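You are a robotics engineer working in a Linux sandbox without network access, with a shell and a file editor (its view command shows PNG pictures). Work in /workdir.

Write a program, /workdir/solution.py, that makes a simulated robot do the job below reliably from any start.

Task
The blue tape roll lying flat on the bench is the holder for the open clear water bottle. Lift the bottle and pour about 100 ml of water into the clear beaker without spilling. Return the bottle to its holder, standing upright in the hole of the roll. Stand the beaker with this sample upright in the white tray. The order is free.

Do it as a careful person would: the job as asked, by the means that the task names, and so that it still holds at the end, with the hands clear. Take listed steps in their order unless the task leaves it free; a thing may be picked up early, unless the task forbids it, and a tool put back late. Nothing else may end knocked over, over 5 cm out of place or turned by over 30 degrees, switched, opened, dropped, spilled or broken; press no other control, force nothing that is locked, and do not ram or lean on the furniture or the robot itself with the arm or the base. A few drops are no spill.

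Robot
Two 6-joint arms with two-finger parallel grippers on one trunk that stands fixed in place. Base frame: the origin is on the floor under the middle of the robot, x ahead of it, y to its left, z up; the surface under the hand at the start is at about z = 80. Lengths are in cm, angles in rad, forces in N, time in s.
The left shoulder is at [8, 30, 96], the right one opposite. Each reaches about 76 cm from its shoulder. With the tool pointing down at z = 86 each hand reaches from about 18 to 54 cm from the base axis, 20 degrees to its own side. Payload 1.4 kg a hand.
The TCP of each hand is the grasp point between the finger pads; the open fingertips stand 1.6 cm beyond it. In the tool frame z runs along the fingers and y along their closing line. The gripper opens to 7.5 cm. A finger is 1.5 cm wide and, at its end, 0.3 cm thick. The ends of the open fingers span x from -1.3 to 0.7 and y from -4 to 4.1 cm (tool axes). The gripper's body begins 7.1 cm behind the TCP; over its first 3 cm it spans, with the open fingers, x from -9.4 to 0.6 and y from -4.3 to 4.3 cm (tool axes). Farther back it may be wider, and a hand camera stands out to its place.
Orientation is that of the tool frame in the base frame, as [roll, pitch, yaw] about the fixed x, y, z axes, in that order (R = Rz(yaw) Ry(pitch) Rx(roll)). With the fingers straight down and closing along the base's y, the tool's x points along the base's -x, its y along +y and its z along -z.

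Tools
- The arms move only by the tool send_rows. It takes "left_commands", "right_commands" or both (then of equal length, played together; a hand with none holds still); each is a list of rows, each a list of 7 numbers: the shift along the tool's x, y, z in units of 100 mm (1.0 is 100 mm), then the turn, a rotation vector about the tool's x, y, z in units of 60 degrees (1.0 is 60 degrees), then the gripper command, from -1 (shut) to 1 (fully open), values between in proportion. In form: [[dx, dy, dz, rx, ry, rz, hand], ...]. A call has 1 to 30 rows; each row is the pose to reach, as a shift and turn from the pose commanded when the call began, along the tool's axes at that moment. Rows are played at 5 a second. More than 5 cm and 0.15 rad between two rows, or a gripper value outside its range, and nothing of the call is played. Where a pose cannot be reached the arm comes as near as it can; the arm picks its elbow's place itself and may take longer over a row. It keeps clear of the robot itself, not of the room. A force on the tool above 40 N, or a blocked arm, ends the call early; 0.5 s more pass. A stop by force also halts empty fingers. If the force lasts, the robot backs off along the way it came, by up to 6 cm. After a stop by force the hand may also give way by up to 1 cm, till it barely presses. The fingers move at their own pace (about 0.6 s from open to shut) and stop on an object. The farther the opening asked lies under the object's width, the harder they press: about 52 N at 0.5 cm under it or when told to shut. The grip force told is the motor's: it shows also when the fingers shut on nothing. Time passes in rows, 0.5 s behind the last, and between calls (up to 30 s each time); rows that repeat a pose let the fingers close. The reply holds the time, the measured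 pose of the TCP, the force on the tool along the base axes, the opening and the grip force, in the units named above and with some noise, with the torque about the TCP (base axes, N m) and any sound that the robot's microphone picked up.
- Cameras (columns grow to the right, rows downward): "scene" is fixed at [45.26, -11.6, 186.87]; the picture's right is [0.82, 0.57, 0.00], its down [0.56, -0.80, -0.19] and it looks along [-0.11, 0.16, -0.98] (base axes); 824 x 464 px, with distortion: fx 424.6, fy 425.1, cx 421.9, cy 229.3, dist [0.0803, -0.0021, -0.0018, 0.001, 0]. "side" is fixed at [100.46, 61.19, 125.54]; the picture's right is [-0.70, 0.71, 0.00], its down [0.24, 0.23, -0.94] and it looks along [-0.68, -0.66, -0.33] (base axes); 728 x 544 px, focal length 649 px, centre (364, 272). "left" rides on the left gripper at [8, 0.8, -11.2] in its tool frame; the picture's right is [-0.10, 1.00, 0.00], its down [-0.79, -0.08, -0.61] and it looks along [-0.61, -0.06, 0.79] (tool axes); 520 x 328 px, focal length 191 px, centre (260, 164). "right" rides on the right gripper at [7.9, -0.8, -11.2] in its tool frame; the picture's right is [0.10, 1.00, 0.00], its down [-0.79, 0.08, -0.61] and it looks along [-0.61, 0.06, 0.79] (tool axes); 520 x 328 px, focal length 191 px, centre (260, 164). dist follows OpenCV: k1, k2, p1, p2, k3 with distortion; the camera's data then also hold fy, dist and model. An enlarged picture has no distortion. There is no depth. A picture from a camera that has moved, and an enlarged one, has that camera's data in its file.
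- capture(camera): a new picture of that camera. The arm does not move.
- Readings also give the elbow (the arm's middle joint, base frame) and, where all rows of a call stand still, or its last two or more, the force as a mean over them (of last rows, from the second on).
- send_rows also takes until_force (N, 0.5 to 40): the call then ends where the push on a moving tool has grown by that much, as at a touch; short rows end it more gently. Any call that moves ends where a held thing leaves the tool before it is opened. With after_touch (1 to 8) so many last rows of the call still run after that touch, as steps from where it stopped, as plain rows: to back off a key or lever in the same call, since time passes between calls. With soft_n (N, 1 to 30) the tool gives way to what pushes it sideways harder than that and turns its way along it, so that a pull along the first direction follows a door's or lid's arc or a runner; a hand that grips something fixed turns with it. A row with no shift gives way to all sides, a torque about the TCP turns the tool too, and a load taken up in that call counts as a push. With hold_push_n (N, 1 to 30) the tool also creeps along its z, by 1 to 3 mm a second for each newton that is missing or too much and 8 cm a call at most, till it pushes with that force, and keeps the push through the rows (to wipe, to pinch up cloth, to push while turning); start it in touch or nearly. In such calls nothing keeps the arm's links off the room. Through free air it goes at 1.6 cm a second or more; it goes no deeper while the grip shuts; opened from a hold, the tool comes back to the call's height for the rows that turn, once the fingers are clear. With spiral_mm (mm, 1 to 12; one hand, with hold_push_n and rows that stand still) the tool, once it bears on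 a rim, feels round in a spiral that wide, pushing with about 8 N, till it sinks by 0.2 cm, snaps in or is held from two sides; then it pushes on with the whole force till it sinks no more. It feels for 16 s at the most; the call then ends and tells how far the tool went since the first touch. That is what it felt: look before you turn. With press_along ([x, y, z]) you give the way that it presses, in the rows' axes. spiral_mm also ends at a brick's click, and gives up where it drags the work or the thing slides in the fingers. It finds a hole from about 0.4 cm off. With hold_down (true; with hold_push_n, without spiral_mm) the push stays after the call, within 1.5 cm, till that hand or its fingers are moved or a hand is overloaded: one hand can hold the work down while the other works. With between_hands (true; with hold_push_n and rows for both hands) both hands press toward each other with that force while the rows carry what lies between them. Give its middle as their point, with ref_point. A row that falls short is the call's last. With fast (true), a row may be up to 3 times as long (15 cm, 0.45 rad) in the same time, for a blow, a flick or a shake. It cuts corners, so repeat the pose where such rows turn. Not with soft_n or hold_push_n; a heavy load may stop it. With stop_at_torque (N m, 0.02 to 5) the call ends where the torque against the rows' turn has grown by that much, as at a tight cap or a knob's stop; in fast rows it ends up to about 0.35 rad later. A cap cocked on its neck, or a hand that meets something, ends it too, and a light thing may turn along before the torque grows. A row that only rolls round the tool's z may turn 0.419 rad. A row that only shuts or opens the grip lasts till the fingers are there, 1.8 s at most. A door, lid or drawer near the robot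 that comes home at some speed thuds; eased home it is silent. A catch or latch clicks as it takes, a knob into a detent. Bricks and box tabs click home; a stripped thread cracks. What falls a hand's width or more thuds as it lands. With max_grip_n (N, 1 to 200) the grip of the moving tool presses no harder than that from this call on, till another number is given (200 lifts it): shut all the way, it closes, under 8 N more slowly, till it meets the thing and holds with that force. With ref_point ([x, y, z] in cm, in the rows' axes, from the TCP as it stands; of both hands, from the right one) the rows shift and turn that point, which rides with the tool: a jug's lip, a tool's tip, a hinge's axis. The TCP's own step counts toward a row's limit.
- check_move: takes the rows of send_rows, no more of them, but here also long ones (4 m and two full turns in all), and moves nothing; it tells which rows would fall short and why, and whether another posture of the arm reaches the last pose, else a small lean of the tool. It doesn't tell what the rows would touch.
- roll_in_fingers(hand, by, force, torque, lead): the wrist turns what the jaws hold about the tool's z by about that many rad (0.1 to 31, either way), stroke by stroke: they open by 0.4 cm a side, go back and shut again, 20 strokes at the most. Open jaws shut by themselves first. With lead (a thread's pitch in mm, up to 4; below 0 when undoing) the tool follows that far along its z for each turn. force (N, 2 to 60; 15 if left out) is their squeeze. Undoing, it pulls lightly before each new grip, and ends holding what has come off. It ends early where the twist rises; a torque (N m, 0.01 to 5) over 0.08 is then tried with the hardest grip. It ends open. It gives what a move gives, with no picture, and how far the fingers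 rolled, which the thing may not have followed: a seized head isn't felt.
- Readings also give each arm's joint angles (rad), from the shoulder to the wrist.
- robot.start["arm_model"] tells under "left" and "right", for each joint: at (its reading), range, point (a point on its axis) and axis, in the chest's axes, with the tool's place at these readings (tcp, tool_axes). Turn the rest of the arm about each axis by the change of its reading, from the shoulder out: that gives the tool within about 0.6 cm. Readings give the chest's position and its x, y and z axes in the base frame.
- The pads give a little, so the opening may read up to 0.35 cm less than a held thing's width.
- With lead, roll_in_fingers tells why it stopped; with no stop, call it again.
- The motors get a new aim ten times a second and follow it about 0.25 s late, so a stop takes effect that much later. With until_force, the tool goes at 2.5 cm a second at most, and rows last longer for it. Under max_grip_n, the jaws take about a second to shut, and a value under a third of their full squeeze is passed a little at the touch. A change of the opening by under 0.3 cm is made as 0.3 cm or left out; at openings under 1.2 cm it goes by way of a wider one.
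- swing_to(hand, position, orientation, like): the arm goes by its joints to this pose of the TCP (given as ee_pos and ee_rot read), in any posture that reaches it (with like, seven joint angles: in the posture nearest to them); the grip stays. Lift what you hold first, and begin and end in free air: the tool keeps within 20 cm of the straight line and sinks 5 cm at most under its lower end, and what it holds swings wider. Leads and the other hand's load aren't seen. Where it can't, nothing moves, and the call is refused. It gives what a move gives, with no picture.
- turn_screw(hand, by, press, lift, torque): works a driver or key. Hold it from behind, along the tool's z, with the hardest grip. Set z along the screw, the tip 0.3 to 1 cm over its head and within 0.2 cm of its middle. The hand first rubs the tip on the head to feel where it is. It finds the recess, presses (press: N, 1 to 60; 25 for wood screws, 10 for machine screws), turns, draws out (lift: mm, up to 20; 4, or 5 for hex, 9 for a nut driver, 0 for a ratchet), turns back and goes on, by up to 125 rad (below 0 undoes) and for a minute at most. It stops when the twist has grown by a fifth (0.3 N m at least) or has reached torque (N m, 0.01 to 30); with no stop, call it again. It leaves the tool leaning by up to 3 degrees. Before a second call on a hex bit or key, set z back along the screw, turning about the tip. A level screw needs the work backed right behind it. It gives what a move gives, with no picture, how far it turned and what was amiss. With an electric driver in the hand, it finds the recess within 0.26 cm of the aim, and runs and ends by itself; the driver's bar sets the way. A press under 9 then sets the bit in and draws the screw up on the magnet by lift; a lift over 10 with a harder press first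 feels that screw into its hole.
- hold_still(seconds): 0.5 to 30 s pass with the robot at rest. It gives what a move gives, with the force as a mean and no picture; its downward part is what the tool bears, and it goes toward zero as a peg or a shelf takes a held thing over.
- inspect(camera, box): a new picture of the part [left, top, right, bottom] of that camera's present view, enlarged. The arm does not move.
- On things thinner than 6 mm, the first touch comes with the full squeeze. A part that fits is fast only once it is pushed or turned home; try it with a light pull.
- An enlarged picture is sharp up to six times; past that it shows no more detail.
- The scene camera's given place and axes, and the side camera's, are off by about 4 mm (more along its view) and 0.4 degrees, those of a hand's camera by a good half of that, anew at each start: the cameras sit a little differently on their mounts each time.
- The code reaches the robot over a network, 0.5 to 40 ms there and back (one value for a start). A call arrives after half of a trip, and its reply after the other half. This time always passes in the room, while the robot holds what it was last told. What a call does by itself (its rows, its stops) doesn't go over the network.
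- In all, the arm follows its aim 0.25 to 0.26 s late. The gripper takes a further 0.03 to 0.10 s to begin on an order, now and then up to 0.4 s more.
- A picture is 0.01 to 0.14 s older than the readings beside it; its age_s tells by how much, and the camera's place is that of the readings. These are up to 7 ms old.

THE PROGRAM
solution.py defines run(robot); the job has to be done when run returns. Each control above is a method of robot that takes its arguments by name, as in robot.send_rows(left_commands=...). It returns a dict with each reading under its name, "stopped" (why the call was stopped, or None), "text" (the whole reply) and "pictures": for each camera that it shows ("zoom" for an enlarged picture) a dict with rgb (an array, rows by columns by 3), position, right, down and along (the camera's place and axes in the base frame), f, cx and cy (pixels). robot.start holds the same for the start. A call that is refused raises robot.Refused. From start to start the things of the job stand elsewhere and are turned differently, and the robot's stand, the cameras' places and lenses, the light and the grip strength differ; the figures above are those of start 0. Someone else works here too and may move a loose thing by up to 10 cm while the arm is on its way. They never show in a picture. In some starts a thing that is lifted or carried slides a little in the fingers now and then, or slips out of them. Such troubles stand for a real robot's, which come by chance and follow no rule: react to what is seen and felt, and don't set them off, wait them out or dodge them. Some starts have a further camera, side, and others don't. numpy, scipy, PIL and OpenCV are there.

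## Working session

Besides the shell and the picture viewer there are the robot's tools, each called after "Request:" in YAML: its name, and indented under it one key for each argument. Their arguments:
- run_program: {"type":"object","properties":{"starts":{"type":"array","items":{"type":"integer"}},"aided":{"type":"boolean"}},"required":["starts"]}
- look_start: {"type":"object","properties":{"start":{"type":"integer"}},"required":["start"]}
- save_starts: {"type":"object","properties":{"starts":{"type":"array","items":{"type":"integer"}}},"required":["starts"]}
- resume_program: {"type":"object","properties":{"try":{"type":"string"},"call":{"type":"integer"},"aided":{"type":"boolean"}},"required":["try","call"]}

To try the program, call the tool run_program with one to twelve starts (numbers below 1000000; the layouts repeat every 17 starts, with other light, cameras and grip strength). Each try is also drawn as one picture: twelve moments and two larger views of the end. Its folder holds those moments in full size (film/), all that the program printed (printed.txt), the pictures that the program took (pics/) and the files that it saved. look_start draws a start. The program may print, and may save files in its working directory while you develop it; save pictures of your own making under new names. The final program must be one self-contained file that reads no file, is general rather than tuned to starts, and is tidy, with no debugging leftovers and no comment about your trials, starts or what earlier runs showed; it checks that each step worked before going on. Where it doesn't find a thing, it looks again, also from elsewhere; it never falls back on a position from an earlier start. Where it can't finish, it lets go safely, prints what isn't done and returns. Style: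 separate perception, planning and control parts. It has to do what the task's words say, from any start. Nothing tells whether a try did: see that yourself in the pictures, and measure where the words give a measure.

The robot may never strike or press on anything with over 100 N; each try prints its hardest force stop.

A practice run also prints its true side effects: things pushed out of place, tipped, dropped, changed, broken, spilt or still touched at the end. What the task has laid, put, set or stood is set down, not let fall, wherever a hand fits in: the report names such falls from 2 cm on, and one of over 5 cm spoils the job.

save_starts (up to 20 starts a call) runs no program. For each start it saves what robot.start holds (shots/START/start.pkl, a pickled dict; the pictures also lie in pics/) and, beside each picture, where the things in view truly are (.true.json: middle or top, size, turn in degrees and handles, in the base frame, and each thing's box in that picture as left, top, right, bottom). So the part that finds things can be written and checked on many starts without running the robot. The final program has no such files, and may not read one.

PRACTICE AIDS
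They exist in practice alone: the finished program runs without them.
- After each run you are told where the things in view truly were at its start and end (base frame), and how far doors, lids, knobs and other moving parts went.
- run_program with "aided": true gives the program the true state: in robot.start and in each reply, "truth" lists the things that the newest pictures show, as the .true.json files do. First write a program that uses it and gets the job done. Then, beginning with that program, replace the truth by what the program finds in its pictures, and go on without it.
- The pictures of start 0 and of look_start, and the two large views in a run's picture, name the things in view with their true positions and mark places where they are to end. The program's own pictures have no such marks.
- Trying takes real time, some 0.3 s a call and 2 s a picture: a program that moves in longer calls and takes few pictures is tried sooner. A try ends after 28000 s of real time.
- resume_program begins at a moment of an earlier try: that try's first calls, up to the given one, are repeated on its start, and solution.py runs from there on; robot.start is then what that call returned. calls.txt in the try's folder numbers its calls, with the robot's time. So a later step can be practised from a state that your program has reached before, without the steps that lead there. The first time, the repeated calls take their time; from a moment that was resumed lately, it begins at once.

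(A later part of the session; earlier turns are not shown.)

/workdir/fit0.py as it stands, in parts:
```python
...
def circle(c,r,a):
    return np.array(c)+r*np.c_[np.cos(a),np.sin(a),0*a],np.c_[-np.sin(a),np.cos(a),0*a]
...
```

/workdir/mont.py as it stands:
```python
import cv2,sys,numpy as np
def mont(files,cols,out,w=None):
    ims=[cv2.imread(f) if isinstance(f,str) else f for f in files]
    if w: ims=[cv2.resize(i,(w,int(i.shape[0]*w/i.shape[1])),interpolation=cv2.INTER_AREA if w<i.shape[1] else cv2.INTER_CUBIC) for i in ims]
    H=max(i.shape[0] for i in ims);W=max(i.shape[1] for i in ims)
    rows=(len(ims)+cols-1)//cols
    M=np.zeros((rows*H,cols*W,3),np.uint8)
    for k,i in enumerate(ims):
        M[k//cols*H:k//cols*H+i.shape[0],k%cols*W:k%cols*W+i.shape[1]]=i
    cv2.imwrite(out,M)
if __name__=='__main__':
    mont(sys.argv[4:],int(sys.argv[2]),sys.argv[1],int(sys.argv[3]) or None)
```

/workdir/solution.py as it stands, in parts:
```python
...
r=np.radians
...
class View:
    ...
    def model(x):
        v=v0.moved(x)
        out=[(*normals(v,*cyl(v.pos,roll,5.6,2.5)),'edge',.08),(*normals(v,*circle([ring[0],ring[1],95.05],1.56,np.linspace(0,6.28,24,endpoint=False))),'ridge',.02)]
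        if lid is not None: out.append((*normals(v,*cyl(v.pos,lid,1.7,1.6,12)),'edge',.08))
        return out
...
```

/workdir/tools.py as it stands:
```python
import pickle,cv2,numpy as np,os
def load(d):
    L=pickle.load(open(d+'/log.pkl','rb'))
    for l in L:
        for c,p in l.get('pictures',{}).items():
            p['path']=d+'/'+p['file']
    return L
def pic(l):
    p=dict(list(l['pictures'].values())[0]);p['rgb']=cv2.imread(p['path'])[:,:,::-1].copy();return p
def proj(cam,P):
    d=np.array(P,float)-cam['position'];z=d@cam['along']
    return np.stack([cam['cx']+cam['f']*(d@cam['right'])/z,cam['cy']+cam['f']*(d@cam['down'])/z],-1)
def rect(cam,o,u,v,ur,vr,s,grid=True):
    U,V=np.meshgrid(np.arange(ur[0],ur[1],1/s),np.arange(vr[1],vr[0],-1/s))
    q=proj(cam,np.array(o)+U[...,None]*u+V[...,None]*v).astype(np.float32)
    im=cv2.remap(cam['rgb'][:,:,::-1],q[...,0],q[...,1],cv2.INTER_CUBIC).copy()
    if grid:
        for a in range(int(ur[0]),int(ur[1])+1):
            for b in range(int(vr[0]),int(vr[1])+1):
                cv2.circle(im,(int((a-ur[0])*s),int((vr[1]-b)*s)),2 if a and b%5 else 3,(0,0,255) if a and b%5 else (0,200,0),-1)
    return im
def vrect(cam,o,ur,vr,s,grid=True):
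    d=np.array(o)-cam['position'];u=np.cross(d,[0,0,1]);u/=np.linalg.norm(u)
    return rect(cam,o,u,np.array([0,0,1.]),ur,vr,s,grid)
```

```bash
cd /workdir; python3 - <<'E'
import pickle,numpy as np,json
for i in range(17):
    s=pickle.load(open(f'shots/{i}/start.pkl','rb'))
    b=[t for t in json.load(open(f'shots/{i}/pics/000_scene.true.json'))['things'] if 'bottle' in t['name']][0]['centre']
    print(i,b[:2],s['right_ee_pos'],s['right_ee_rot'],s['left_ee_pos'])
E
python3 - <<'E'
import sys;sys.path.insert(0,'/workdir')
import os;os.chdir('/workdir')
from tools import *
from mont import mont
from scipy.spatial.transform import Rotation as Rot
L=load('runs/005_start0')
# gripper outline check: overlay candidate corner points
ims=[]
for i,l in enumerate(L):
    if 'right_ee_pos' in l:last=l
    if l['tag'].startswith('zoom_s') and len(ims)<4:
        c=pic(l);im=c['rgb'][:,:,::-1].copy();im=cv2.convertScaleAbs(im,alpha=1.5)
        p=np.array(last['right_ee_pos'])+[.45,-.2,-.55];R=Rot.from_rotvec(np.radians([-2.9,1.3,1])).as_matrix()@Rot.from_euler('xyz',last['right_ee_rot']).as_matrix()
        for sy in(-1,1):
            for P,col in (([0,3.4,1.6],(0,0,255)),([-9.4,6.5,-7.1],(0,255,0)),([.6,6.5,-7.1],(0,255,0)),([-9.4,3.4,-7.1],(255,0,0)),([.6,3.4,-7.1],(255,0,0)),([8,0,-11.2],(0,255,255))):
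                q=proj(c,p+R@(np.array(P)*[1,sy,1]));cv2.circle(im,tuple(q.astype(int)),4,col,-1)
        ims.append(im)
mont(ims[2:],2,'v/a.png',900)
E
```

```text
0 [58.0, -19.0] [39.8, -29.84, 88.47] [3.135, 0.004, -3.135] [39.78, 29.95, 88.59]
1 [58.0, -19.0] [39.66, -30.1, 88.47] [3.134, -0.002, 3.14] [39.83, 30.05, 88.51]
2 [48.0, -24.0] [30.41, -30.0, 88.41] [-3.136, -0.007, -3.131] [39.57, 30.39, 88.61]
3 [58.0, -19.0] [39.4, -30.03, 88.51] [-3.137, -0.012, -3.134] [39.45, 29.74, 88.67]
4 [43.0, -19.0] [39.74, -29.99, 88.43] [-3.134, 0.0, -3.131] [39.82, 29.95, 88.46]
5 [58.0, -19.0] [39.66, -30.11, 88.44] [3.138, 0.0, 3.141] [39.73, 30.0, 88.46]
6 [48.0, -19.0] [39.68, -30.26, 88.44] [-3.137, 0.0, -3.141] [39.78, 29.75, 88.45]
7 [58.0, -19.0] [39.7, -30.04, 88.47] [3.133, 0.0, -3.138] [39.71, 30.19, 88.55]
8 [43.0, -14.0] [39.62, -29.78, 88.39] [3.135, -0.003, -3.133] [39.81, 29.87, 88.5]
9 [48.0, -19.0] [39.79, -30.02, 88.57] [-3.135, 0.005, -3.133] [39.75, 30.03, 88.67]
10 [58.0, -19.0] [39.8, -29.98, 88.47] [3.131, 0.005, 3.142] [39.75, 30.29, 88.56]
11 [53.0, -14.0] [39.76, -30.07, 88.41] [3.137, 0.002, 3.141] [39.75, 29.97, 88.53]
12 [48.0, -19.0] [39.63, -30.13, 88.45] [3.138, -0.002, -3.14] [39.87, 29.88, 88.47]
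13 [48.0, -24.0] [30.67, -30.05, 88.42] [-3.133, 0.005, -3.136] [39.84, 30.29, 88.57]
14 [48.0, -14.0] [39.8, -30.28, 88.43] [-3.135, 0.005, 3.141] [39.9, 29.94, 88.56]
15 [58.0, -19.0] [39.84, -30.03, 88.51] [3.135, 0.007, -3.14] [39.37, 29.95, 89.03]
16 [48.0, -24.0] [30.65, -29.79, 88.43] [3.134, 0.003, -3.133] [39.71, 30.01, 88.52]
```

View /workdir/v/a.png

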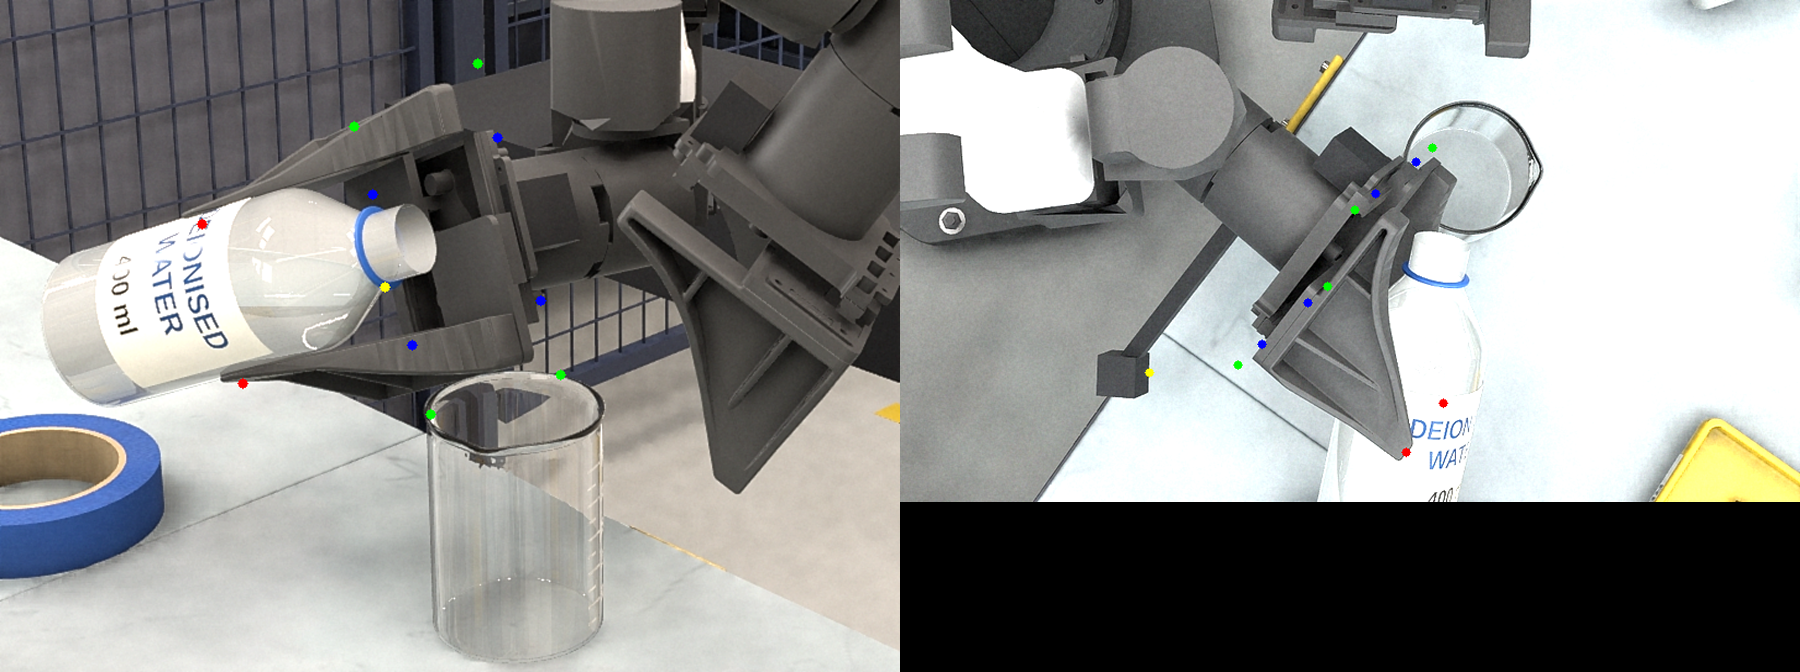

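```bash
cd /workdir; mkdir -p src; cat > src/a_geometry.py <<'E'
"""Pour 100 ml from the bottle into the beaker, put the bottle back in its roll, stand the beaker in the tray.

Lengths are in cm, angles in rad, forces in N and volumes in ml. A pose is a 4 x 4 matrix.
"""
import copy
from dataclasses import dataclass

import cv2
import numpy as np
from scipy import ndimage
from scipy.spatial.transform import Rotation

# ======================================================================================================
# The things of the job, and geometry
# ======================================================================================================

SAMPLE_ML = 100.0
BENCH_Z = 80.0

ROLL_RADIUS, ROLL_CORE_RADIUS, ROLL_HOLE_RADIUS, ROLL_HEIGHT = 5.6, 4.1, 3.8, 2.5
BOTTLE_RADIUS, BOTTLE_HEIGHT, BOTTLE_SHOULDER, MOUTH_RADIUS = 3.4, 16.8, 11.7, 1.35
COLLAR_RADIUS, COLLAR_HEIGHT = 1.55, 15.05          # the blue ring on the bottle's neck
BEAKER_RADIUS, BEAKER_HEIGHT = 3.4, 9.5
RIM_RADIUS, RIM_HEIGHT = 3.43, 9.38                 # the middle of the beaker's glass bead
TRAY_HALF, TRAY_HEIGHT, TRAY_FLOOR = np.array([6.75, 5.75]), 3.5, 0.4

UP = np.array([0.0, 0.0, 1.0])
deg = np.radians


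class Trouble(Exception):
    """A step could not be done."""


def unit(v):
    return v / (np.linalg.norm(v, axis=-1, keepdims=True) + 1e-12)


def turn(vector):
    return Rotation.from_rotvec(vector).as_matrix()


def turn_vector(matrix):
    return Rotation.from_matrix(matrix).as_rotvec()


def make_pose(position=(0, 0, 0), axes=np.eye(3)):
    pose = np.eye(4)
    pose[:3, :3], pose[:3, 3] = axes, position
    return pose


def inverse(pose):
    return make_pose(-pose[:3, :3].T @ pose[:3, 3], pose[:3, :3].T)


def apply(pose, points):
    return np.asarray(points, float) @ pose[:3, :3].T + pose[:3, 3]


def shifted(pose, shift):
    return make_pose(pose[:3, 3] + shift, pose[:3, :3])


def between(a, b, share):
    axes = a[:3, :3] @ turn(share * turn_vector(a[:3, :3].T @ b[:3, :3]))
    return make_pose(a[:3, 3] + share * (b[:3, 3] - a[:3, 3]), axes)


def distance(a, b):
    return float(np.linalg.norm(np.asarray(a) - np.asarray(b)))


def heading(angle):
    return np.array([np.cos(angle), np.sin(angle), 0.0])


def bearing(vector):
    return float(np.arctan2(vector[1], vector[0]))


def spot(xy, height=0.0):
    """The point at a height over a place on the bench."""
    return np.array([xy[0], xy[1], BENCH_Z + height])


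def attitude(yaw, pitch, roll=0.0):
    """Tool axes with the fingers heading along yaw, dipped by pitch, and the hand's camera underneath."""
    z = heading(yaw) * np.cos(pitch) - UP * np.sin(pitch)
    y = heading(yaw + np.pi / 2)
    return np.column_stack([np.cross(y, z), y, z]) @ turn(roll * UP)


class Chain:
    """Kinematics of one arm in the base frame, over the joints that move."""

    def __init__(self, model, chest):
        self.moving = [i for i, axis in enumerate(model["axis"]) if np.linalg.norm(axis) > 0.5]
        self.rest = np.array(model["at"])[self.moving]
        self.low, self.high = np.array(model["range"])[self.moving].T
        self.points = apply(chest, np.array(model["point"])[self.moving])
        self.axes = unit(np.array(model["axis"])[self.moving] @ chest[:3, :3].T)
        axes = Rotation.from_matrix(np.array(model["tool_axes"]).T).as_matrix()
        self.tool = chest @ make_pose(model["tcp"], axes)

    def layout(self, joints):
        """The tool's pose, and a point on each joint's axis with its direction."""
        carried, points, axes = np.eye(4), [], []
        for point, axis, spin in zip(self.points, self.axes, turn(self.axes * (joints - self.rest)[:, None])):
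            points.append(apply(carried, point))
            axes.append(carried[:3, :3] @ axis)
            carried = carried @ make_pose(point - spin @ point, spin)
        return carried @ self.tool, np.array(points), np.array(axes)

    def pose(self, joints):
        return self.layout(joints)[0]

    def solve(self, goal, joints):
        """Joint angles for a pose, near the given ones, and by how much they miss it."""
        for _ in range(40):
            pose, points, axes = self.layout(joints)
            error = np.r_[goal[:3, 3] - pose[:3, 3], 20 * turn_vector(goal[:3, :3] @ pose[:3, :3].T)]
            if np.linalg.norm(error) < 0.002:
                break
            slope = np.vstack([np.cross(axes, pose[:3, 3] - points).T, 20 * axes.T])
            step = np.linalg.solve(slope.T @ slope + 0.5 * np.eye(len(joints)), slope.T @ error)
            joints = np.clip(joints + step / max(1, abs(step).max() / 0.3), self.low, self.high)
        return joints, float(np.linalg.norm(error))

    def room(self, joints):
        """How far the joints are from their nearest end."""
        return float(np.minimum(joints - self.low, self.high - joints).min())
E
cat > src/b_vision.py <<'E'


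# ======================================================================================================
# Perception: pictures, and fitting the outlines of known shapes to them
# ======================================================================================================

class View:
    """A picture with its camera."""

    def __init__(self, picture):
        self.rgb = np.asarray(picture["rgb"])
        axes = np.column_stack([picture["right"], picture["down"], picture["along"]])
        self.pose = make_pose(picture["position"], Rotation.from_matrix(axes).as_matrix())
        self.focal = np.array([picture["f"], picture.get("fy") or picture["f"]], float)
        self.middle = np.array([picture["cx"], picture["cy"]]) - 0.5
        self.bend = picture.get("dist")
        self.size = np.array(self.rgb.shape[1::-1])
        self._maps = {}

    @property
    def eye(self):
        return self.pose[:3, 3]

    def placed(self, pose):
        """The same picture, taken to be seen from another pose."""
        other = copy.copy(self)
        other.pose = pose
        return other

    def depth(self, points):
        return np.maximum((points - self.eye) @ self.pose[:3, 2], 1.0)

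    def project(self, points):
        flat = ((points - self.eye) @ self.pose[:3, :2]) / self.depth(points)[..., None]
        if self.bend is not None:
            k1, k2, p1, p2, k3 = self.bend
            x, y = flat[..., 0], flat[..., 1]
            r2 = np.minimum(x * x + y * y, 4.0)
            swell = 1 + r2 * (k1 + r2 * (k2 + r2 * k3))
            flat = np.stack([x * swell + 2 * p1 * x * y + p2 * (r2 + 2 * x * x),
                             y * swell + 2 * p2 * x * y + p1 * (r2 + 2 * y * y)], -1)
        return self.middle + self.focal * flat

    def map(self, name):
        """One number for each pixel, little changed by exposure: 'light' (a logarithm), 'blue' or 'yellow'."""
        if name not in self._maps:
            red, green, blue = cv2.split(cv2.GaussianBlur(self.rgb.astype(np.float32), (0, 0), 0.6))
            total = red + green + blue + 40
            if name == "light":
                self._maps[name] = np.log(total)
            elif name == "blue":
                self._maps[name] = (blue - (red + green) / 2) / total
            else:
                self._maps[name] = (np.minimum(red, green) - blue) / total
        return self._maps[name]

    def sample(self, name, pixels):
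        """The map's values at these pixels; NaN outside the picture."""
        return ndimage.map_coordinates(self.map(name), [pixels[..., 1], pixels[..., 0]], order=1, cval=np.nan)


@dataclass
class Outline:
    """Points of a shape that show in a view as a step or as a thin line in one of its maps."""
    view: View
    points: np.ndarray
    tangents: np.ndarray    # seen in the picture, the shape's inside is to the right of them
    map: str
    kind: str               # 'high inside', 'low inside', 'step', 'high line', 'low line' or 'line'
    contrast: float         # the least that counts
    blur: float = 0.05      # cm

    def trace(self):
        """Pixels of the points, outward normals there, and pixels to the cm."""
        pixels = self.view.project(self.points)
        along = unit(self.view.project(self.points + 0.01 * self.tangents) - pixels)
        return pixels, along[:, ::-1] * [-1, 1], self.view.focal[0] / self.view.depth(self.points)

    def response(self, reach):
        """Offsets (cm) along the normals, and how well the picture fits at each of them for each point."""
        pixels, normals, scale = self.trace()
        blur = max(self.blur, 0.8 / np.median(scale))
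        step = blur / 2
        count = int(np.ceil(reach / step)) + 6
        offsets = np.arange(-count, count + 1) * step
        values = self.view.sample(self.map, pixels[:, None] + offsets[:, None] * (normals * scale[:, None])[:, None])
        if "line" in self.kind:
            answer = -10 * ndimage.gaussian_filter1d(values, 2, order=2, mode="nearest", truncate=3.5)
            answer -= -10 * ndimage.gaussian_filter1d(np.ones(1), 2, order=2, mode="nearest", truncate=3.5) * values
        else:
            answer = -5 * ndimage.gaussian_filter1d(values, 2, order=1, mode="nearest", truncate=3)
        answer = np.nan_to_num(answer[:, 5:-5])
        return offsets[5:-5], {"high": answer, "low": -answer}.get(self.kind.split()[0], abs(answer))

    def measure(self, reach):
        """How far out (cm) the outline truly lies at each point, and whether it was seen there."""
        offsets, answer = self.response(reach)
        rows = np.arange(len(answer))
        peaks = (answer[:, 1:-1] >= answer[:, :-2]) & (answer[:, 1:-1] >= answer[:, 2:])
        merit = peaks * np.minimum(answer[:, 1:-1], 5 * self.contrast + 0.1 * answer[:, 1:-1])
        best = 1 + np.argmax(merit * (1 - 0.4 * (offsets[1:-1] / offsets[-1]) ** 2), 1)
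        before, peak, after = (answer[rows, best + i] for i in (-1, 0, 1))
        fine = np.clip(0.5 * (before - after) / np.minimum(before - 2 * peak + after, -1e-9), -1, 1)
        return offsets[best] + fine * (offsets[1] - offsets[0]), (peak > self.contrast) & peaks[rows, best - 1]


@dataclass
class Fit:
    values: np.ndarray
    spread: np.ndarray      # covariance
    seen: list              # for each outline, the share of its points that lie on it


def fit_outlines(outlines, prior, spread, reaches, start=None, noise=0.08):
    """Adjust the parameters of outlines(values), from a Gaussian prior, in ever narrower searches."""
    values = np.array(prior if start is None else start, float)
    stiffness = np.linalg.inv(spread)
    for reach in reaches:
        now = outlines(values)
        pixels, normals, scale = (np.concatenate(part) for part in zip(*(o.trace() for o in now)))
        offset, seen = (np.concatenate(part) for part in zip(*(o.measure(reach) for o in now)))
        slope = np.column_stack([
            ((np.concatenate([o.view.project(o.points) for o in outlines(values + 1e-4 * e)]) - pixels)
             * normals).sum(1) / scale / 1e-4 for e in np.eye(len(values))])
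        step, miss = np.zeros(len(values)), offset
        for tolerance in np.geomspace(reach, max(reach / 5, noise / 2), 8):
            weight = seen / (1 + (miss / tolerance) ** 2) ** 2 / noise ** 2
            firmness = slope.T @ (slope * weight[:, None]) + stiffness
            step = np.linalg.solve(firmness, slope.T @ (weight * offset) + stiffness @ (prior - values))
            miss = offset - slope @ step
        values = values + step
    good = np.split(seen & (abs(miss) < noise), np.cumsum([len(o.points) for o in now])[:-1])
    return Fit(values, np.linalg.inv(firmness), [float(g.mean()) for g in good])


def best_shift(outlines, reach):
    """The shift in the picture (cm at the shapes, right and down) that lays all the outlines best on it."""
    grid = np.arange(-reach, reach + 1e-6, 0.1)
    shifts = np.stack(np.meshgrid(grid, grid), -1).reshape(-1, 2)
    score = np.zeros(len(shifts))
    for outline in outlines:
        offsets, answer = outline.response(1.42 * reach)
        answer = ndimage.maximum_filter1d(np.clip(answer / outline.contrast, 0, 3),
                                          1 + 2 * int(0.1 / (offsets[1] - offsets[0])))
        index = np.rint((outline.trace()[1] @ shifts.T - offsets[0]) / (offsets[1] - offsets[0])).astype(int)
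        score += np.take_along_axis(answer, np.clip(index, 0, len(offsets) - 1), 1).sum(0)
    return shifts[np.argmax(score)]


def circle(pose, radius, height, angles):
    """Points and tangents of a circle round the z axis of a pose."""
    flat = np.column_stack([np.cos(angles), np.sin(angles), 0 * angles])
    return apply(pose, radius * flat + height * UP), np.cross(UP, flat) @ pose[:3, :3].T


def full_circle(count):
    return np.linspace(0, 2 * np.pi, count, endpoint=False)


def cylinder_parts(view, pose, radius, low, high, count):
    """The near arc of the foot, the far arc of the top and the two sides, as seen from above the foot."""
    eye = apply(inverse(pose), view.eye)
    facing, half = bearing(eye), np.arccos(min(0.99, radius / max(np.hypot(*eye[:2]), 1e-6)))
    spread = np.linspace(-0.95, 0.95, count)
    parts = [circle(pose, radius, low, facing + half * spread),
             circle(pose, radius, high, facing + np.pi + (np.pi - half) * spread)]
    heights = low + (high - low) * np.linspace(0.1, 0.9, max(4, int(3 * (high - low))))
    for side in (1, -1):
        points = apply(pose, radius * heading(facing + side * half) + heights[:, None] * UP)
        parts.append((points, np.tile(side * pose[:3, 2], (len(points), 1))))
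    return parts


def joined(parts):
    return tuple(np.concatenate(part) for part in zip(*parts))


def roll_outlines(view, xy):
    pose = make_pose(spot(xy))
    outside = joined(cylinder_parts(view, pose, ROLL_RADIUS, 0, ROLL_HEIGHT, 32))
    core = circle(pose, ROLL_CORE_RADIUS, ROLL_HEIGHT, full_circle(40))
    return [Outline(view, *outside, "blue", "high inside", 0.06),
            Outline(view, *core, "blue", "low inside", 0.1)]


def collar_outline(view, bottle):
    return Outline(view, *circle(bottle, COLLAR_RADIUS, COLLAR_HEIGHT, full_circle(32)), "blue", "high line", 0.025, 0.12)


def rim_outline(view, beaker):
    return Outline(view, *circle(beaker, RIM_RADIUS, RIM_HEIGHT, full_circle(64)), "light", "low line", 0.06, 0.09)


def finger_outlines(view):
    """The edges of the open fingers near their ends, for a view placed in the tool's frame."""
    inner = np.array([[0.24, 3.75, 1.5], [-0.12, 3.76, 1.5], [-0.4, 3.77, 1.5], [-0.68, 3.79, 1.5]])
    outer = np.array([[0.6, 4.16, 0.92], [0.6, 4.26, 0.37], [0.6, 4.4, -0.39], [0.6, 4.6, -1.31]])
    edge = np.vstack([inner[::-1], [[0.54, 3.98, 1.6]], outer])
    outlines = []
    for side in (1, -1):
        points = (edge * [1, side, 1])[::side]
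        outlines.append(Outline(view, points, np.gradient(points, axis=0), "light", "low inside", 0.15))
    return outlines
E
cat > src/d_arm.py <<'E'


# ======================================================================================================
# Control: one soft arm
# ======================================================================================================

class Arm:
    """Moves a hand to true poses: makes up for sag under load, joint friction and the error of the readings."""

    GIVE = np.array([1 / 58, 1 / 58, 1 / 58, 1 / 10, 1 / 10, 1 / 10]) / 100    # rad per N cm
    FRICTION = np.array([3.5, 6.0, 5.5, 5.5, 5.0, 4.5]) / 1000                  # rad of command
    JITTER = 0.003                                                              # rad, of where a joint stops
    ERROR = np.r_[0.008, 0.01, 0.012, 0.035, 0.035, 0.045, 0.7, 0.7, 0.4]       # joints (rad), then base (cm)

    def __init__(self, robot, name):
        self.robot, self.name = robot, name
        start = robot.start
        chest = make_pose(start["chest position"], np.array(start["chest axes"]).T)
        self.chain = Chain(start["arm_model"][name], chest)
        self.read(start)
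        self.aim = self.chain.pose(self.joints)     # the pose that the robot was last told
        self.wanted = self.joints
        self.way = np.zeros(6)                      # which way each joint last went
        self.trim = np.zeros(7)                     # each joint's standing offset, then the load's weight
        self.trim_spread = np.diag([0.004 ** 2] * 6 + [0.0])
        self.load_point = np.zeros(3)               # the load's centre, in the tool's frame
        self.grip = 1.0
        self.error = np.zeros(9)
        self.error_spread = np.diag(self.ERROR ** 2)
        self.told_mount = inverse(self.aim) @ View(start["pictures"][name]).pose
        self.mount = self.told_mount

    def read(self, reply):
        name = self.name
        axes = Rotation.from_euler("xyz", reply[name + "_ee_rot"]).as_matrix()
        rough = np.array(reply[name + "_joint angles"])[self.chain.moving]
        self.joints, _ = self.chain.solve(make_pose(reply[name + "_ee_pos"], axes), rough)
        self.opening = reply[name + "_opening"]
        self.squeeze = reply[name + "_finger_force"]

    def pose(self, error=None, joints=None):
        """Where the hand truly is."""
        error = self.error if error is None else error
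        return shifted(self.chain.pose((self.joints if joints is None else joints) + error[:6]), error[6:])

    def joints_for(self, pose, near):
        """The readings at which the hand truly has this pose, and by how much they miss it."""
        joints, miss = self.chain.solve(shifted(pose, -self.error[6:]), near + self.error[:6])
        return joints - self.error[:6], miss

    @property
    def weight(self):
        return self.trim[6]

    def set_load(self, weight, doubt=0.0):
        self.trim[6] = weight
        self.trim_spread[6, :] = self.trim_spread[:, 6] = 0
        self.trim_spread[6, 6] = doubt ** 2

    def sag(self, joints):
        """How far each joint gives for each newton of load."""
        pose, points, axes = self.chain.layout(joints)
        return self.GIVE * (np.cross(axes, apply(pose, self.load_point) - points) @ -UP)

    def play(self, path, weights=None, hold=0, **options):
        """Go through joint angles, one set a row, bearing the given weights on the way."""
        aims = []
        for i, joints in enumerate(path):
            step = joints - self.wanted
            self.way = np.where(abs(step) > 0.0012, np.sign(step), self.way)
            self.wanted = np.where(abs(step) > 0.0012, joints, self.wanted)
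            weight = self.weight if weights is None else weights[i]
            self.command = joints - self.trim[:6] - weight * self.sag(joints) + self.FRICTION * self.way
            self.command = np.clip(self.command, self.chain.low + 0.01, self.chain.high - 0.01)
            aims.append(self.chain.pose(self.command))
        self.send(aims + aims[-1:] * hold, **options)

    def send(self, aims, **options):
        for first in range(0, len(aims), 30):
            rows = []
            for aim in aims[first:first + 30]:
                change = inverse(self.aim) @ aim
                rows.append([*(change[:3, 3] / 10).tolist(), *(turn_vector(change[:3, :3]) / deg(60)).tolist(), self.grip])
            reply = self.robot.send_rows(**{self.name + "_commands": rows}, **options)
            self.aim = aim
            self.read(reply)

    def learn(self):
        """At rest in free air: update the joints' offsets and the load's weight from where they stopped."""
        slope = np.column_stack([np.eye(6), self.sag(self.joints)])
        surprise = self.joints - (self.command - self.FRICTION * self.way) - slope @ self.trim
        spread = self.trim_spread + np.diag([0.0015 ** 2] * 6 + [0.0])
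        gain = spread @ slope.T @ np.linalg.inv(slope @ spread @ slope.T + self.JITTER ** 2 * np.eye(6))
        self.trim = self.trim + gain @ surprise
        self.trim_spread = spread - gain @ slope @ spread

    def route(self, poses, pace):
        """Joint angles along straight lines through the poses, starting and ending gently."""
        poses = [self.pose(joints=self.wanted), *poses]
        marks = np.cumsum([0] + [1e-6 + max(distance(a[:3, 3], b[:3, 3]),
                                            25 * np.linalg.norm(turn_vector(a[:3, :3].T @ b[:3, :3])))
                                 for a, b in zip(poses, poses[1:])])
        count = int(np.ceil(1.57 * marks[-1] / (0.2 * pace)))
        path, joints = [], self.wanted
        for mark in marks[-1] * (1 - np.cos(np.linspace(0, np.pi, count + 1)[1:])) / 2:
            leg = min(np.searchsorted(marks, mark) - 1, len(poses) - 2)
            share = (mark - marks[leg]) / (marks[leg + 1] - marks[leg])
            joints, miss = self.joints_for(between(poses[leg], poses[leg + 1], share), joints)
            if miss > 1.0:
                raise Trouble(f"the {self.name} hand cannot reach a place on its way")
            path.append(joints)
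        return path

    def move(self, *poses, pace=14.0, within=None, hold=0):
        """Go through the poses in free air, at most at this pace (cm/s); then correct till within so many cm."""
        path = self.route(poses, pace)
        self.play(path, hold=hold)
        self.learn()
        for _ in range(6 if within else 0):
            if distance(self.pose()[:3, 3], poses[-1][:3, 3]) < within:
                break
            self.wanted = self.joints
            self.play(path[-1:])
            self.learn()
        self.wanted = path[-1]

    def shift_load(self, pose, weight, pace=5.0):
        """Go to a pose while taking up a load, or while handing it over to what it stands on."""
        path = self.route([pose], pace)
        path += path[-1:] * max(0, 6 - len(path))
        self.play(path, weights=np.linspace(self.weight, weight, len(path)))
        self.set_load(weight)

    def set_grip(self, grip, force):
        self.grip = float(grip)
        self.send([self.aim] * 7, max_grip_n=force)
E
cat > harness.py <<'E'


# ---- development harness (never part of the final program) ----
import pickle as _pk, traceback as _tb
class _Rec:
    def __init__(s, r):
        s._r=r; s.start=r.start; s.Refused=r.Refused; s.log=[('start',{},s._strip(r.start))]
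    def _strip(s,rep):
        d={k:v for k,v in rep.items() if k!='pictures'}
        d['pictures']={c:{k:v for k,v in p.items() if k!='rgb'} for c,p in rep.get('pictures',{}).items()}
        return d
    def __getattr__(s,n):
        def call(**kw):
            rep=getattr(s._r,n)(**kw); s.log.append((n,kw,s._strip(rep))); return rep
        return call
_R=None
def truth(name):
    for n,kw,rep in _R.log[::-1]:
        for t in rep.get('truth',[]):
            if t['name'].endswith(name) and 'centre' in t: return t
def note(*a):
    with np.printoptions(precision=2,suppress=True,linewidth=200):
        print(f'[{len(_R.log)-1}]',*[round(float(v),2) if isinstance(v,(float,np.floating)) else v for v in a],file=open('trace.txt','a'))
_run=run
def run(robot):
    global _R
    _R=_Rec(robot)
    try: _run(_R)
    finally: _pk.dump(_R.log,open('log.pkl','wb'))
E
cat > e6.py <<'E'

def hand_view(robot,arm,box=None):
    rep=robot.capture(camera=arm.name) if box is None else robot.inspect(camera=arm.name,box=box)
    return View(list(rep['pictures'].values())[0])
def box_for(view,points,margin=8):
    q=view.project(np.array(points));W,H=view.size
    return [int(v) for v in np.clip(np.r_[q.min(0)-margin,q.max(0)+margin],0,[W,H,W,H])]
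def run(robot):
    global _R
    R,L=Arm(robot,'right'),Arm(robot,'left')
    roll,b,k=[np.array(truth(n)['centre']) for n in('masking tape','water bottle','lab beaker')]
    for a in(R,L):
        v=View(robot.start['pictures'][a.name])
        f=fit_outlines(lambda x:finger_outlines(v.placed(shifted(a.told_mount,x))),np.zeros(3),np.eye(3)*.2**2,[.6,.4,.2,.2])
        a.mount=shifted(a.told_mount,f.values);note(a.name,f.values,f.seen)
    for a,s in((R,-1),(L,1)):
        p=a.pose()[:3,3];a.move(make_pose(p+[-2,2*s,11],attitude(0,deg(80))),make_pose([28,40*s,101],attitude(s*.4,deg(60))))
    yaw=bearing(b-[6,-30,0]);u=heading(yaw);G=make_pose(spot(b,7.5),attitude(yaw,deg(24)))
    R.move(shifted(G,-8*u+12*UP),shifted(G,-8*u+2*UP))
    def calib(first):
        v=hand_view(robot,R)
        def ol(e):
            w=v.placed(R.pose(e)@R.mount);return roll_outlines(w,roll)+[collar_outline(w,make_pose(spot(b)))]
        f=fit_outlines(ol,R.error,R.error_spread+np.diag((.15*R.ERROR)**2),[2.5,2,1.5,1,.6,.3,.2] if first else [.6,.3,.2])
        R.error,R.error_spread=f.values,f.spread;note('cal',np.degrees(f.values[:6]),f.values[6:],np.array(f.seen),R.pose()[:3,3]-R.pose(np.zeros(9))[:3,3])
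    calib(1)
    for back in(5,2.5):
        R.move(shifted(G,-back*u),within=.15,pace=6);calib(0)
    R.move(G,within=.2,pace=4);note('at',R.pose()[:3,3]-G[:3,3])
    R.set_grip(-1,45);hand_view(robot,R);note(R.opening,R.squeeze,truth('bottle')['centre'])
    held=inverse(R.pose())@make_pose(spot(b),turn(yaw*UP))
    def est(tag):
        P=R.pose()@held;t=truth('bottle');note(tag,apply(P,8.4*UP)-t['centre'],'tilt',np.degrees(np.arccos(P[2,2])),t['tilt'],'W',R.weight,R.opening,'trim',R.trim[:6]*1000)
    R.load_point=apply(held,4.3*UP);P=R.pose()
    R.shift_load(shifted(P,.5*UP),2.5);hand_view(robot,R);est('took')
    R.set_load(2.5,.5);R.move(shifted(P,4*UP),pace=5,within=.3);hand_view(robot,R);est('lift')
    hand_view(robot,R,[150,0,370,140])
    R.move(shifted(P,8*UP))
    yl=bearing(k-[6,30,0])-deg(20)
    def camera_pose(eye,yaw,pitch):
        A=attitude(yaw,pitch);return make_pose(eye-A@L.mount[:3,3],A)
    C=camera_pose(spot(k,10)-25*heading(yl),yl,deg(35))
    L.move(shifted(C,10*UP),C);lv=hand_view(robot,L)
    PITCH=deg(38)
    def pour_pose(th,lip):
        p=deg(24);Pw=p+(PITCH-p)*min(1,th/deg(60))
        phi=np.arccos(np.clip((np.cos(th)-np.sin(p)*np.sin(Pw))/np.cos(p)/np.cos(Pw),-1,1))
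        yw=bearing(lip-[6,-30,0])
        for i in range(3):
            A=attitude(yw,Pw,-phi);ax=A@held[:3,2];dn=unit(-UP+ax*ax[2]+1e-6*heading(yw+1.57))
            T=make_pose(lip-MOUTH_RADIUS*dn-A@apply(held,BOTTLE_HEIGHT*UP),A)
            yw=bearing(apply(T,[-4.35,0,0])-[6,-30,0])
        return T
    d=heading(bearing(k-[6,-30,0])+deg(95))
    R.move(*[pour_pose(deg(th),spot(k,z)+off*d) for th,off,z in((2,-11,24),(20,-8,22),(40,-4,18),(55,-1.5,15),(64,-.7,13.2))],pace=8,within=.3)
    R.load_point=apply(held,5.5*UP)
    box=box_for(lv,[spot(k,-1)+s*5*heading(yl+1.57) for s in(1,-1)]+[spot(k,16)],15)
    box2=box_for(lv,[spot(k,-1)+s*5*heading(yl+1.57) for s in(1,-1)]+[spot(k,5)],8)
    for th in range(68,90,2):
        R.trim_spread[6,6]+=.1**2
        R.move(pour_pose(deg(th),spot(k,12.6)-.5*d),hold=14)
        hand_view(robot,L,box);est(th);hand_view(robot,L,box2)
        if th in(70,84):
            hand_view(robot,R)
            for cn in('side','scene'):robot.inspect(camera=cn,box=box_for(View(robot.start['pictures'][cn]),[k+[a,c,e] for a in(-8,8) for c in(-12,5) for e in(-5,10)]))
    R.move(*[pour_pose(deg(th),spot(k,z)+off*d) for th,off,z in((64,-.7,13.2),(55,-1.5,15),(40,-4,18),(20,-8,22),(2,-11,24))],pace=8,within=.3)
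    R.load_point=apply(held,3*UP)
    R.move(shifted(P,8*UP));hand_view(robot,L,box2);est('back')
    robot.inspect(camera='side',box=box_for(View(robot.start['pictures']['side']),[k+[a,c,e] for a in(-3,3) for c in(-3,3) for e in(-5,5)]))
    for h,dist,pitch in((4,24,30),(7,24,35),(14,22,50),(19,18,65)):
        L.move(camera_pose(spot(k,h)-dist*heading(yl),yl,deg(pitch)));lv=hand_view(robot,L)
        hand_view(robot,L,box_for(lv,[spot(k,-1)+s*5*heading(yl+1.57) for s in(1,-1)]+[spot(k,10)],10))
E
cat src/a_geometry.py src/b_vision.py src/d_arm.py e6.py harness.py > solution.py
```

```text
(no output)
```

Request:
run_program:
  starts: [0]
  aided: true

```text
start 0: the program ran to its end; ended at 99 s after 82 calls; force stops 0; side effects: water bottle is still touched; picture: runs/007_start0/film.png
truly, at the start (base frame, cm): rinse water bottle middle [58.0, -19.0, 88.4], turned 90.0 degrees; lab beaker middle [44.6, -1.1, 84.7], turned -160.0 degrees; masking tape middle [58.5, -19.0, 81.2], turned 90.0 degrees; weighing tray top [51.1, 27.9, 80.4], turned 143.0 degrees; weighing tray middle [51.1, 27.9, 81.7], turned 143.0 degrees; lid middle [55.0, -32.0, 80.8], turned 90.0 degrees; reset button middle [70.5, 20.5, 86.0], slid to -0.0 (shut 0.0, open 0.4); rework tray middle [72.0, -30.0, 81.1], turned 90.0 degrees; mode dial middle [73.0, 28.0, 86.4], turned to 0.0 degrees (shut 0.0, open 120.0); empty-socket board middle [72.0, -24.0, 81.0], turned 90.0 degrees; tester power switch middle [73.0, 34.8, 86.4], turned to 60.0 degrees (shut 0.0, open 60.0); empty-socket board middle [72.0, -36.0, 81.0], turned 88.0 degrees; start button middle [70.5, 14.7, 86.0], slid to -0.0 (shut 0.0, open 0.4); print button middle [75.8, 45.7, 89.0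], slid to -0.0 (shut 0.0, open 0.4); emergency stop button middle [77.0, 15.5, 87.8], slid to 0.0 (shut 0.0, open 0.8); plug-in relay middle [73.5, -9.5, 81.0], turned 90.0 degrees
truly, at the end (base frame, cm): rinse water bottle middle [58.0, -18.6, 96.7], turned 89.0 degrees; lab beaker middle [44.6, -1.1, 84.7], turned -160.0 degrees; masking tape middle [58.1, -18.9, 81.2], turned 91.0 degrees; weighing tray top [51.1, 27.9, 80.4], turned 143.0 degrees; lid middle [55.0, -32.0, 80.8], turned 90.0 degrees; empty-socket board middle [72.0, -24.0, 81.0], turned 90.0 degrees; plug-in relay middle [73.5, -9.5, 81.0], turned 90.0 degrees; rework tray middle [72.0, -30.0, 81.1], turned 90.0 degrees; relay tray middle [72.0, -7.0, 80.9], turned 90.0 degrees; plug-in relay middle [70.5, -4.5, 81.0], turned 90.0 degrees; empty-socket board middle [72.0, -36.0, 81.0], turned 88.0 degrees; weighing tray middle [51.1, 27.9, 81.7], turned 143.0 degrees; start button middle [70.5, 14.7, 86.0], slid to -0.0 (shut 0.0, open 0.4); reset button middle [70.5, 20.5, 86.0], slid to -0.0 (shut 0.0, open 0.4); emergency stop button middle [77.0, 15.5, 87.8], slid to 0.0 (shut 0.0, open 0.8); nest plate middle [94.3, -34.2, 91.2], turned 90.0 degrees
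truly, parts that move: reset button slides from 0 (shut) to 4 (open) mm: -0 at the start, -0 to -0 on the way, -0 at the end; mode dial turns from 0 (shut) to 120 (open) degrees: 0 at the start, 0 to 0 on the way, 0 at the end; tester power switch turns from 0 (shut) to 60 (open) degrees: 60 at the start, 60 to 60 on the way, 60 at the end; start button slides from 0 (shut) to 4 (open) mm: -0 at the start, -0 to -0 on the way, -0 at the end; print button slides from 0 (shut) to 4 (open) mm: -0 at the start, -0 to -0 on the way, -0 at the end; emergency stop button slides from 0 (shut) to 8 (open) mm: 0 at the start, 0 to 0 on the way, 0 at the end; printer switch turns from 0 (shut) to 60 (open) degrees: 60 at the start, 60 to 60 on the way, 60 at the end; acrylic lid turns from 0 (shut) to 80 (open) degrees: -0 at the start, -0 to -0 on the way, -0 at the end
```

```bash
cd /workdir && cat runs/007_start0/trace.txt | cut -c1-220 && ls runs/007_start0/pics | head -150 | tr '\n' ' '
```

```text
[0] right [0.1  0.11 0.02] [0.1111111111111111, 0.0]
[0] left [0. 0. 0.] [0.0, 0.0]
[4] cal [-0.03  0.16 -0.06  1.54  0.92 -2.05] [0.67 0.07 0.03] [0.59 0.1  0.53] [ 0.4  -0.45 -0.58]
[6] cal [-0.06  0.14 -0.06  1.77  0.81 -2.3 ] [ 0.69 -0.01  0.09] [0.65 0.03 0.56] [ 0.39 -0.55 -0.61]
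[8] cal [-0.09  0.1  -0.07  1.86  0.76 -2.47] [ 0.72 -0.05  0.11] [0.64 0.05 0.34] [ 0.43 -0.62 -0.6 ]
[9] at [ 0.03 -0.01 -0.03]
[11] 6.53 41.3 [58.0, -18.8, 88.4]
[13] took [ 0.09 -0.18  0.21] tilt 0.41 1 W 2.5 6.53 trim [ 1.43 -4.97  4.57 -1.52  0.8  -3.22]
[16] lift [ 0.09 -0.18  0.27] tilt 0.29 1 W 2.86 6.53 trim [ 1.5   0.25  3.63 -2.67  1.49 -1.45]
[26] 68 [ 0.16 -0.48  0.28] tilt 67.82 68 W 2.82 6.53 trim [ 2.32 -9.48  1.18  5.7   4.56  0.9 ]
[29] 70 [ 0.15 -0.53  0.31] tilt 69.68 69 W 2.81 6.53 trim [  2.24 -10.44   0.92   5.6    3.65   2.11]
[35] 72 [ 0.09 -0.52  0.32] tilt 71.98 72 W 2.8 6.53 trim [  2.82 -10.07   1.23   5.51   4.43   1.39]
[38] 74 [ 0.13 -0.49  0.32] tilt 73.69 74 W 2.76 6.53 trim [ 2.93 -9.05  1.43  4.09  4.44  3.26]
[41] 76 [ 0.19 -0.61  0.28] tilt 75.87 76 W 2.74 6.53 trim [ 2.48 -8.38  1.84  3.54  4.19  2.89]
[44] 78 [ 0.13 -0.56  0.35] tilt 77.77 78 W 2.71 6.53 trim [ 2.25 -7.6   3.03  2.2   4.56  4.09]
[47] 80 [ 0.13 -0.57  0.34] tilt 80.03 80 W 2.68 6.53 trim [ 1.88 -6.2   3.29  1.6   5.    2.69]
[50] 82 [ 0.21 -0.55  0.37] tilt 82.06 82 W 2.69 6.53 trim [ 2.38 -4.95  1.19  2.33  6.27  1.72]
[53] 84 [ 0.21 -0.54  0.33] tilt 84.1 84 W 2.59 6.53 trim [ 2.56 -3.15  0.09  1.16  7.28  1.93]
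[59] 86 [ 0.18 -0.55  0.38] tilt 85.98 86 W 2.55 6.53 trim [ 1.45 -2.04 -2.    1.    5.78  1.07]
[62] 88 [ 0.14 -0.55  0.39] tilt 88.12 88 W 2.46 6.53 trim [ 1.57 -0.9  -3.29  0.22  6.61  1.4 ]
[69] back [ 0.1  -0.53  0.18] tilt 0.54 3 W 2.28 6.51 trim [ 1.56 -5.2  -4.81 -5.56  4.35  0.39]
000_left.json 000_left.png 000_right.json 000_right.png 000_scene.json 000_scene.png 000_side.json 000_side.png 006_right.json 006_right.png 008_right.json 008_right.png 010_right.json 010_right.png 014_right.json 014_right.png 016_right.json 016_right.png 019_right.json 019_right.png 020_zoom.json 020_zoom.png 025_left.json 025_left.png 033_zoom.json 033_zoom.png 034_zoom.json 034_zoom.png 036_zoom.json 036_zoom.png 037_zoom.json 037_zoom.png 038_right.json 038_right.png 039_zoom.json 039_zoom.png 040_zoom.json 040_zoom.png 043_zoom.json 043_zoom.png 044_zoom.json 044_zoom.png 046_zoom.json 046_zoom.png 047_zoom.json 047_zoom.png 050_zoom.json 050_zoom.png 051_zoom.json 051_zoom.png 053_zoom.json 053_zoom.png 054_zoom.json 054_zoom.png 057_zoom.json 057_zoom.png 058_zoom.json 058_zoom.png 060_zoom.json 060_zoom.png 061_zoom.json 061_zoom.png 064_zoom.json 064_zoom.png 065_zoom.json 065_zoom.png 066_right.json 066_right.png 067_zoom.json 067_zoom.png 068_zoom.json 068_zoom.png 070_zoom.json 070_zoom.png 071_zoom.json 071_zoom.png 074_zoom.json 074_zoom.png 075_zoom.json 075_zoom.png 083_zoom.json 083_zoom.png 084_zoom.json 084_zoom.png 086_left.json 086_left.png 087_zoom.json 087_zoom.png 089_left.json 089_left.png 090_zoom.json 090_zoom.png 093_left.json 093_left.png 094_zoom.json 094_zoom.png 096_left.json 096_left.png 097_zoom.json 097_zoom.png 
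```

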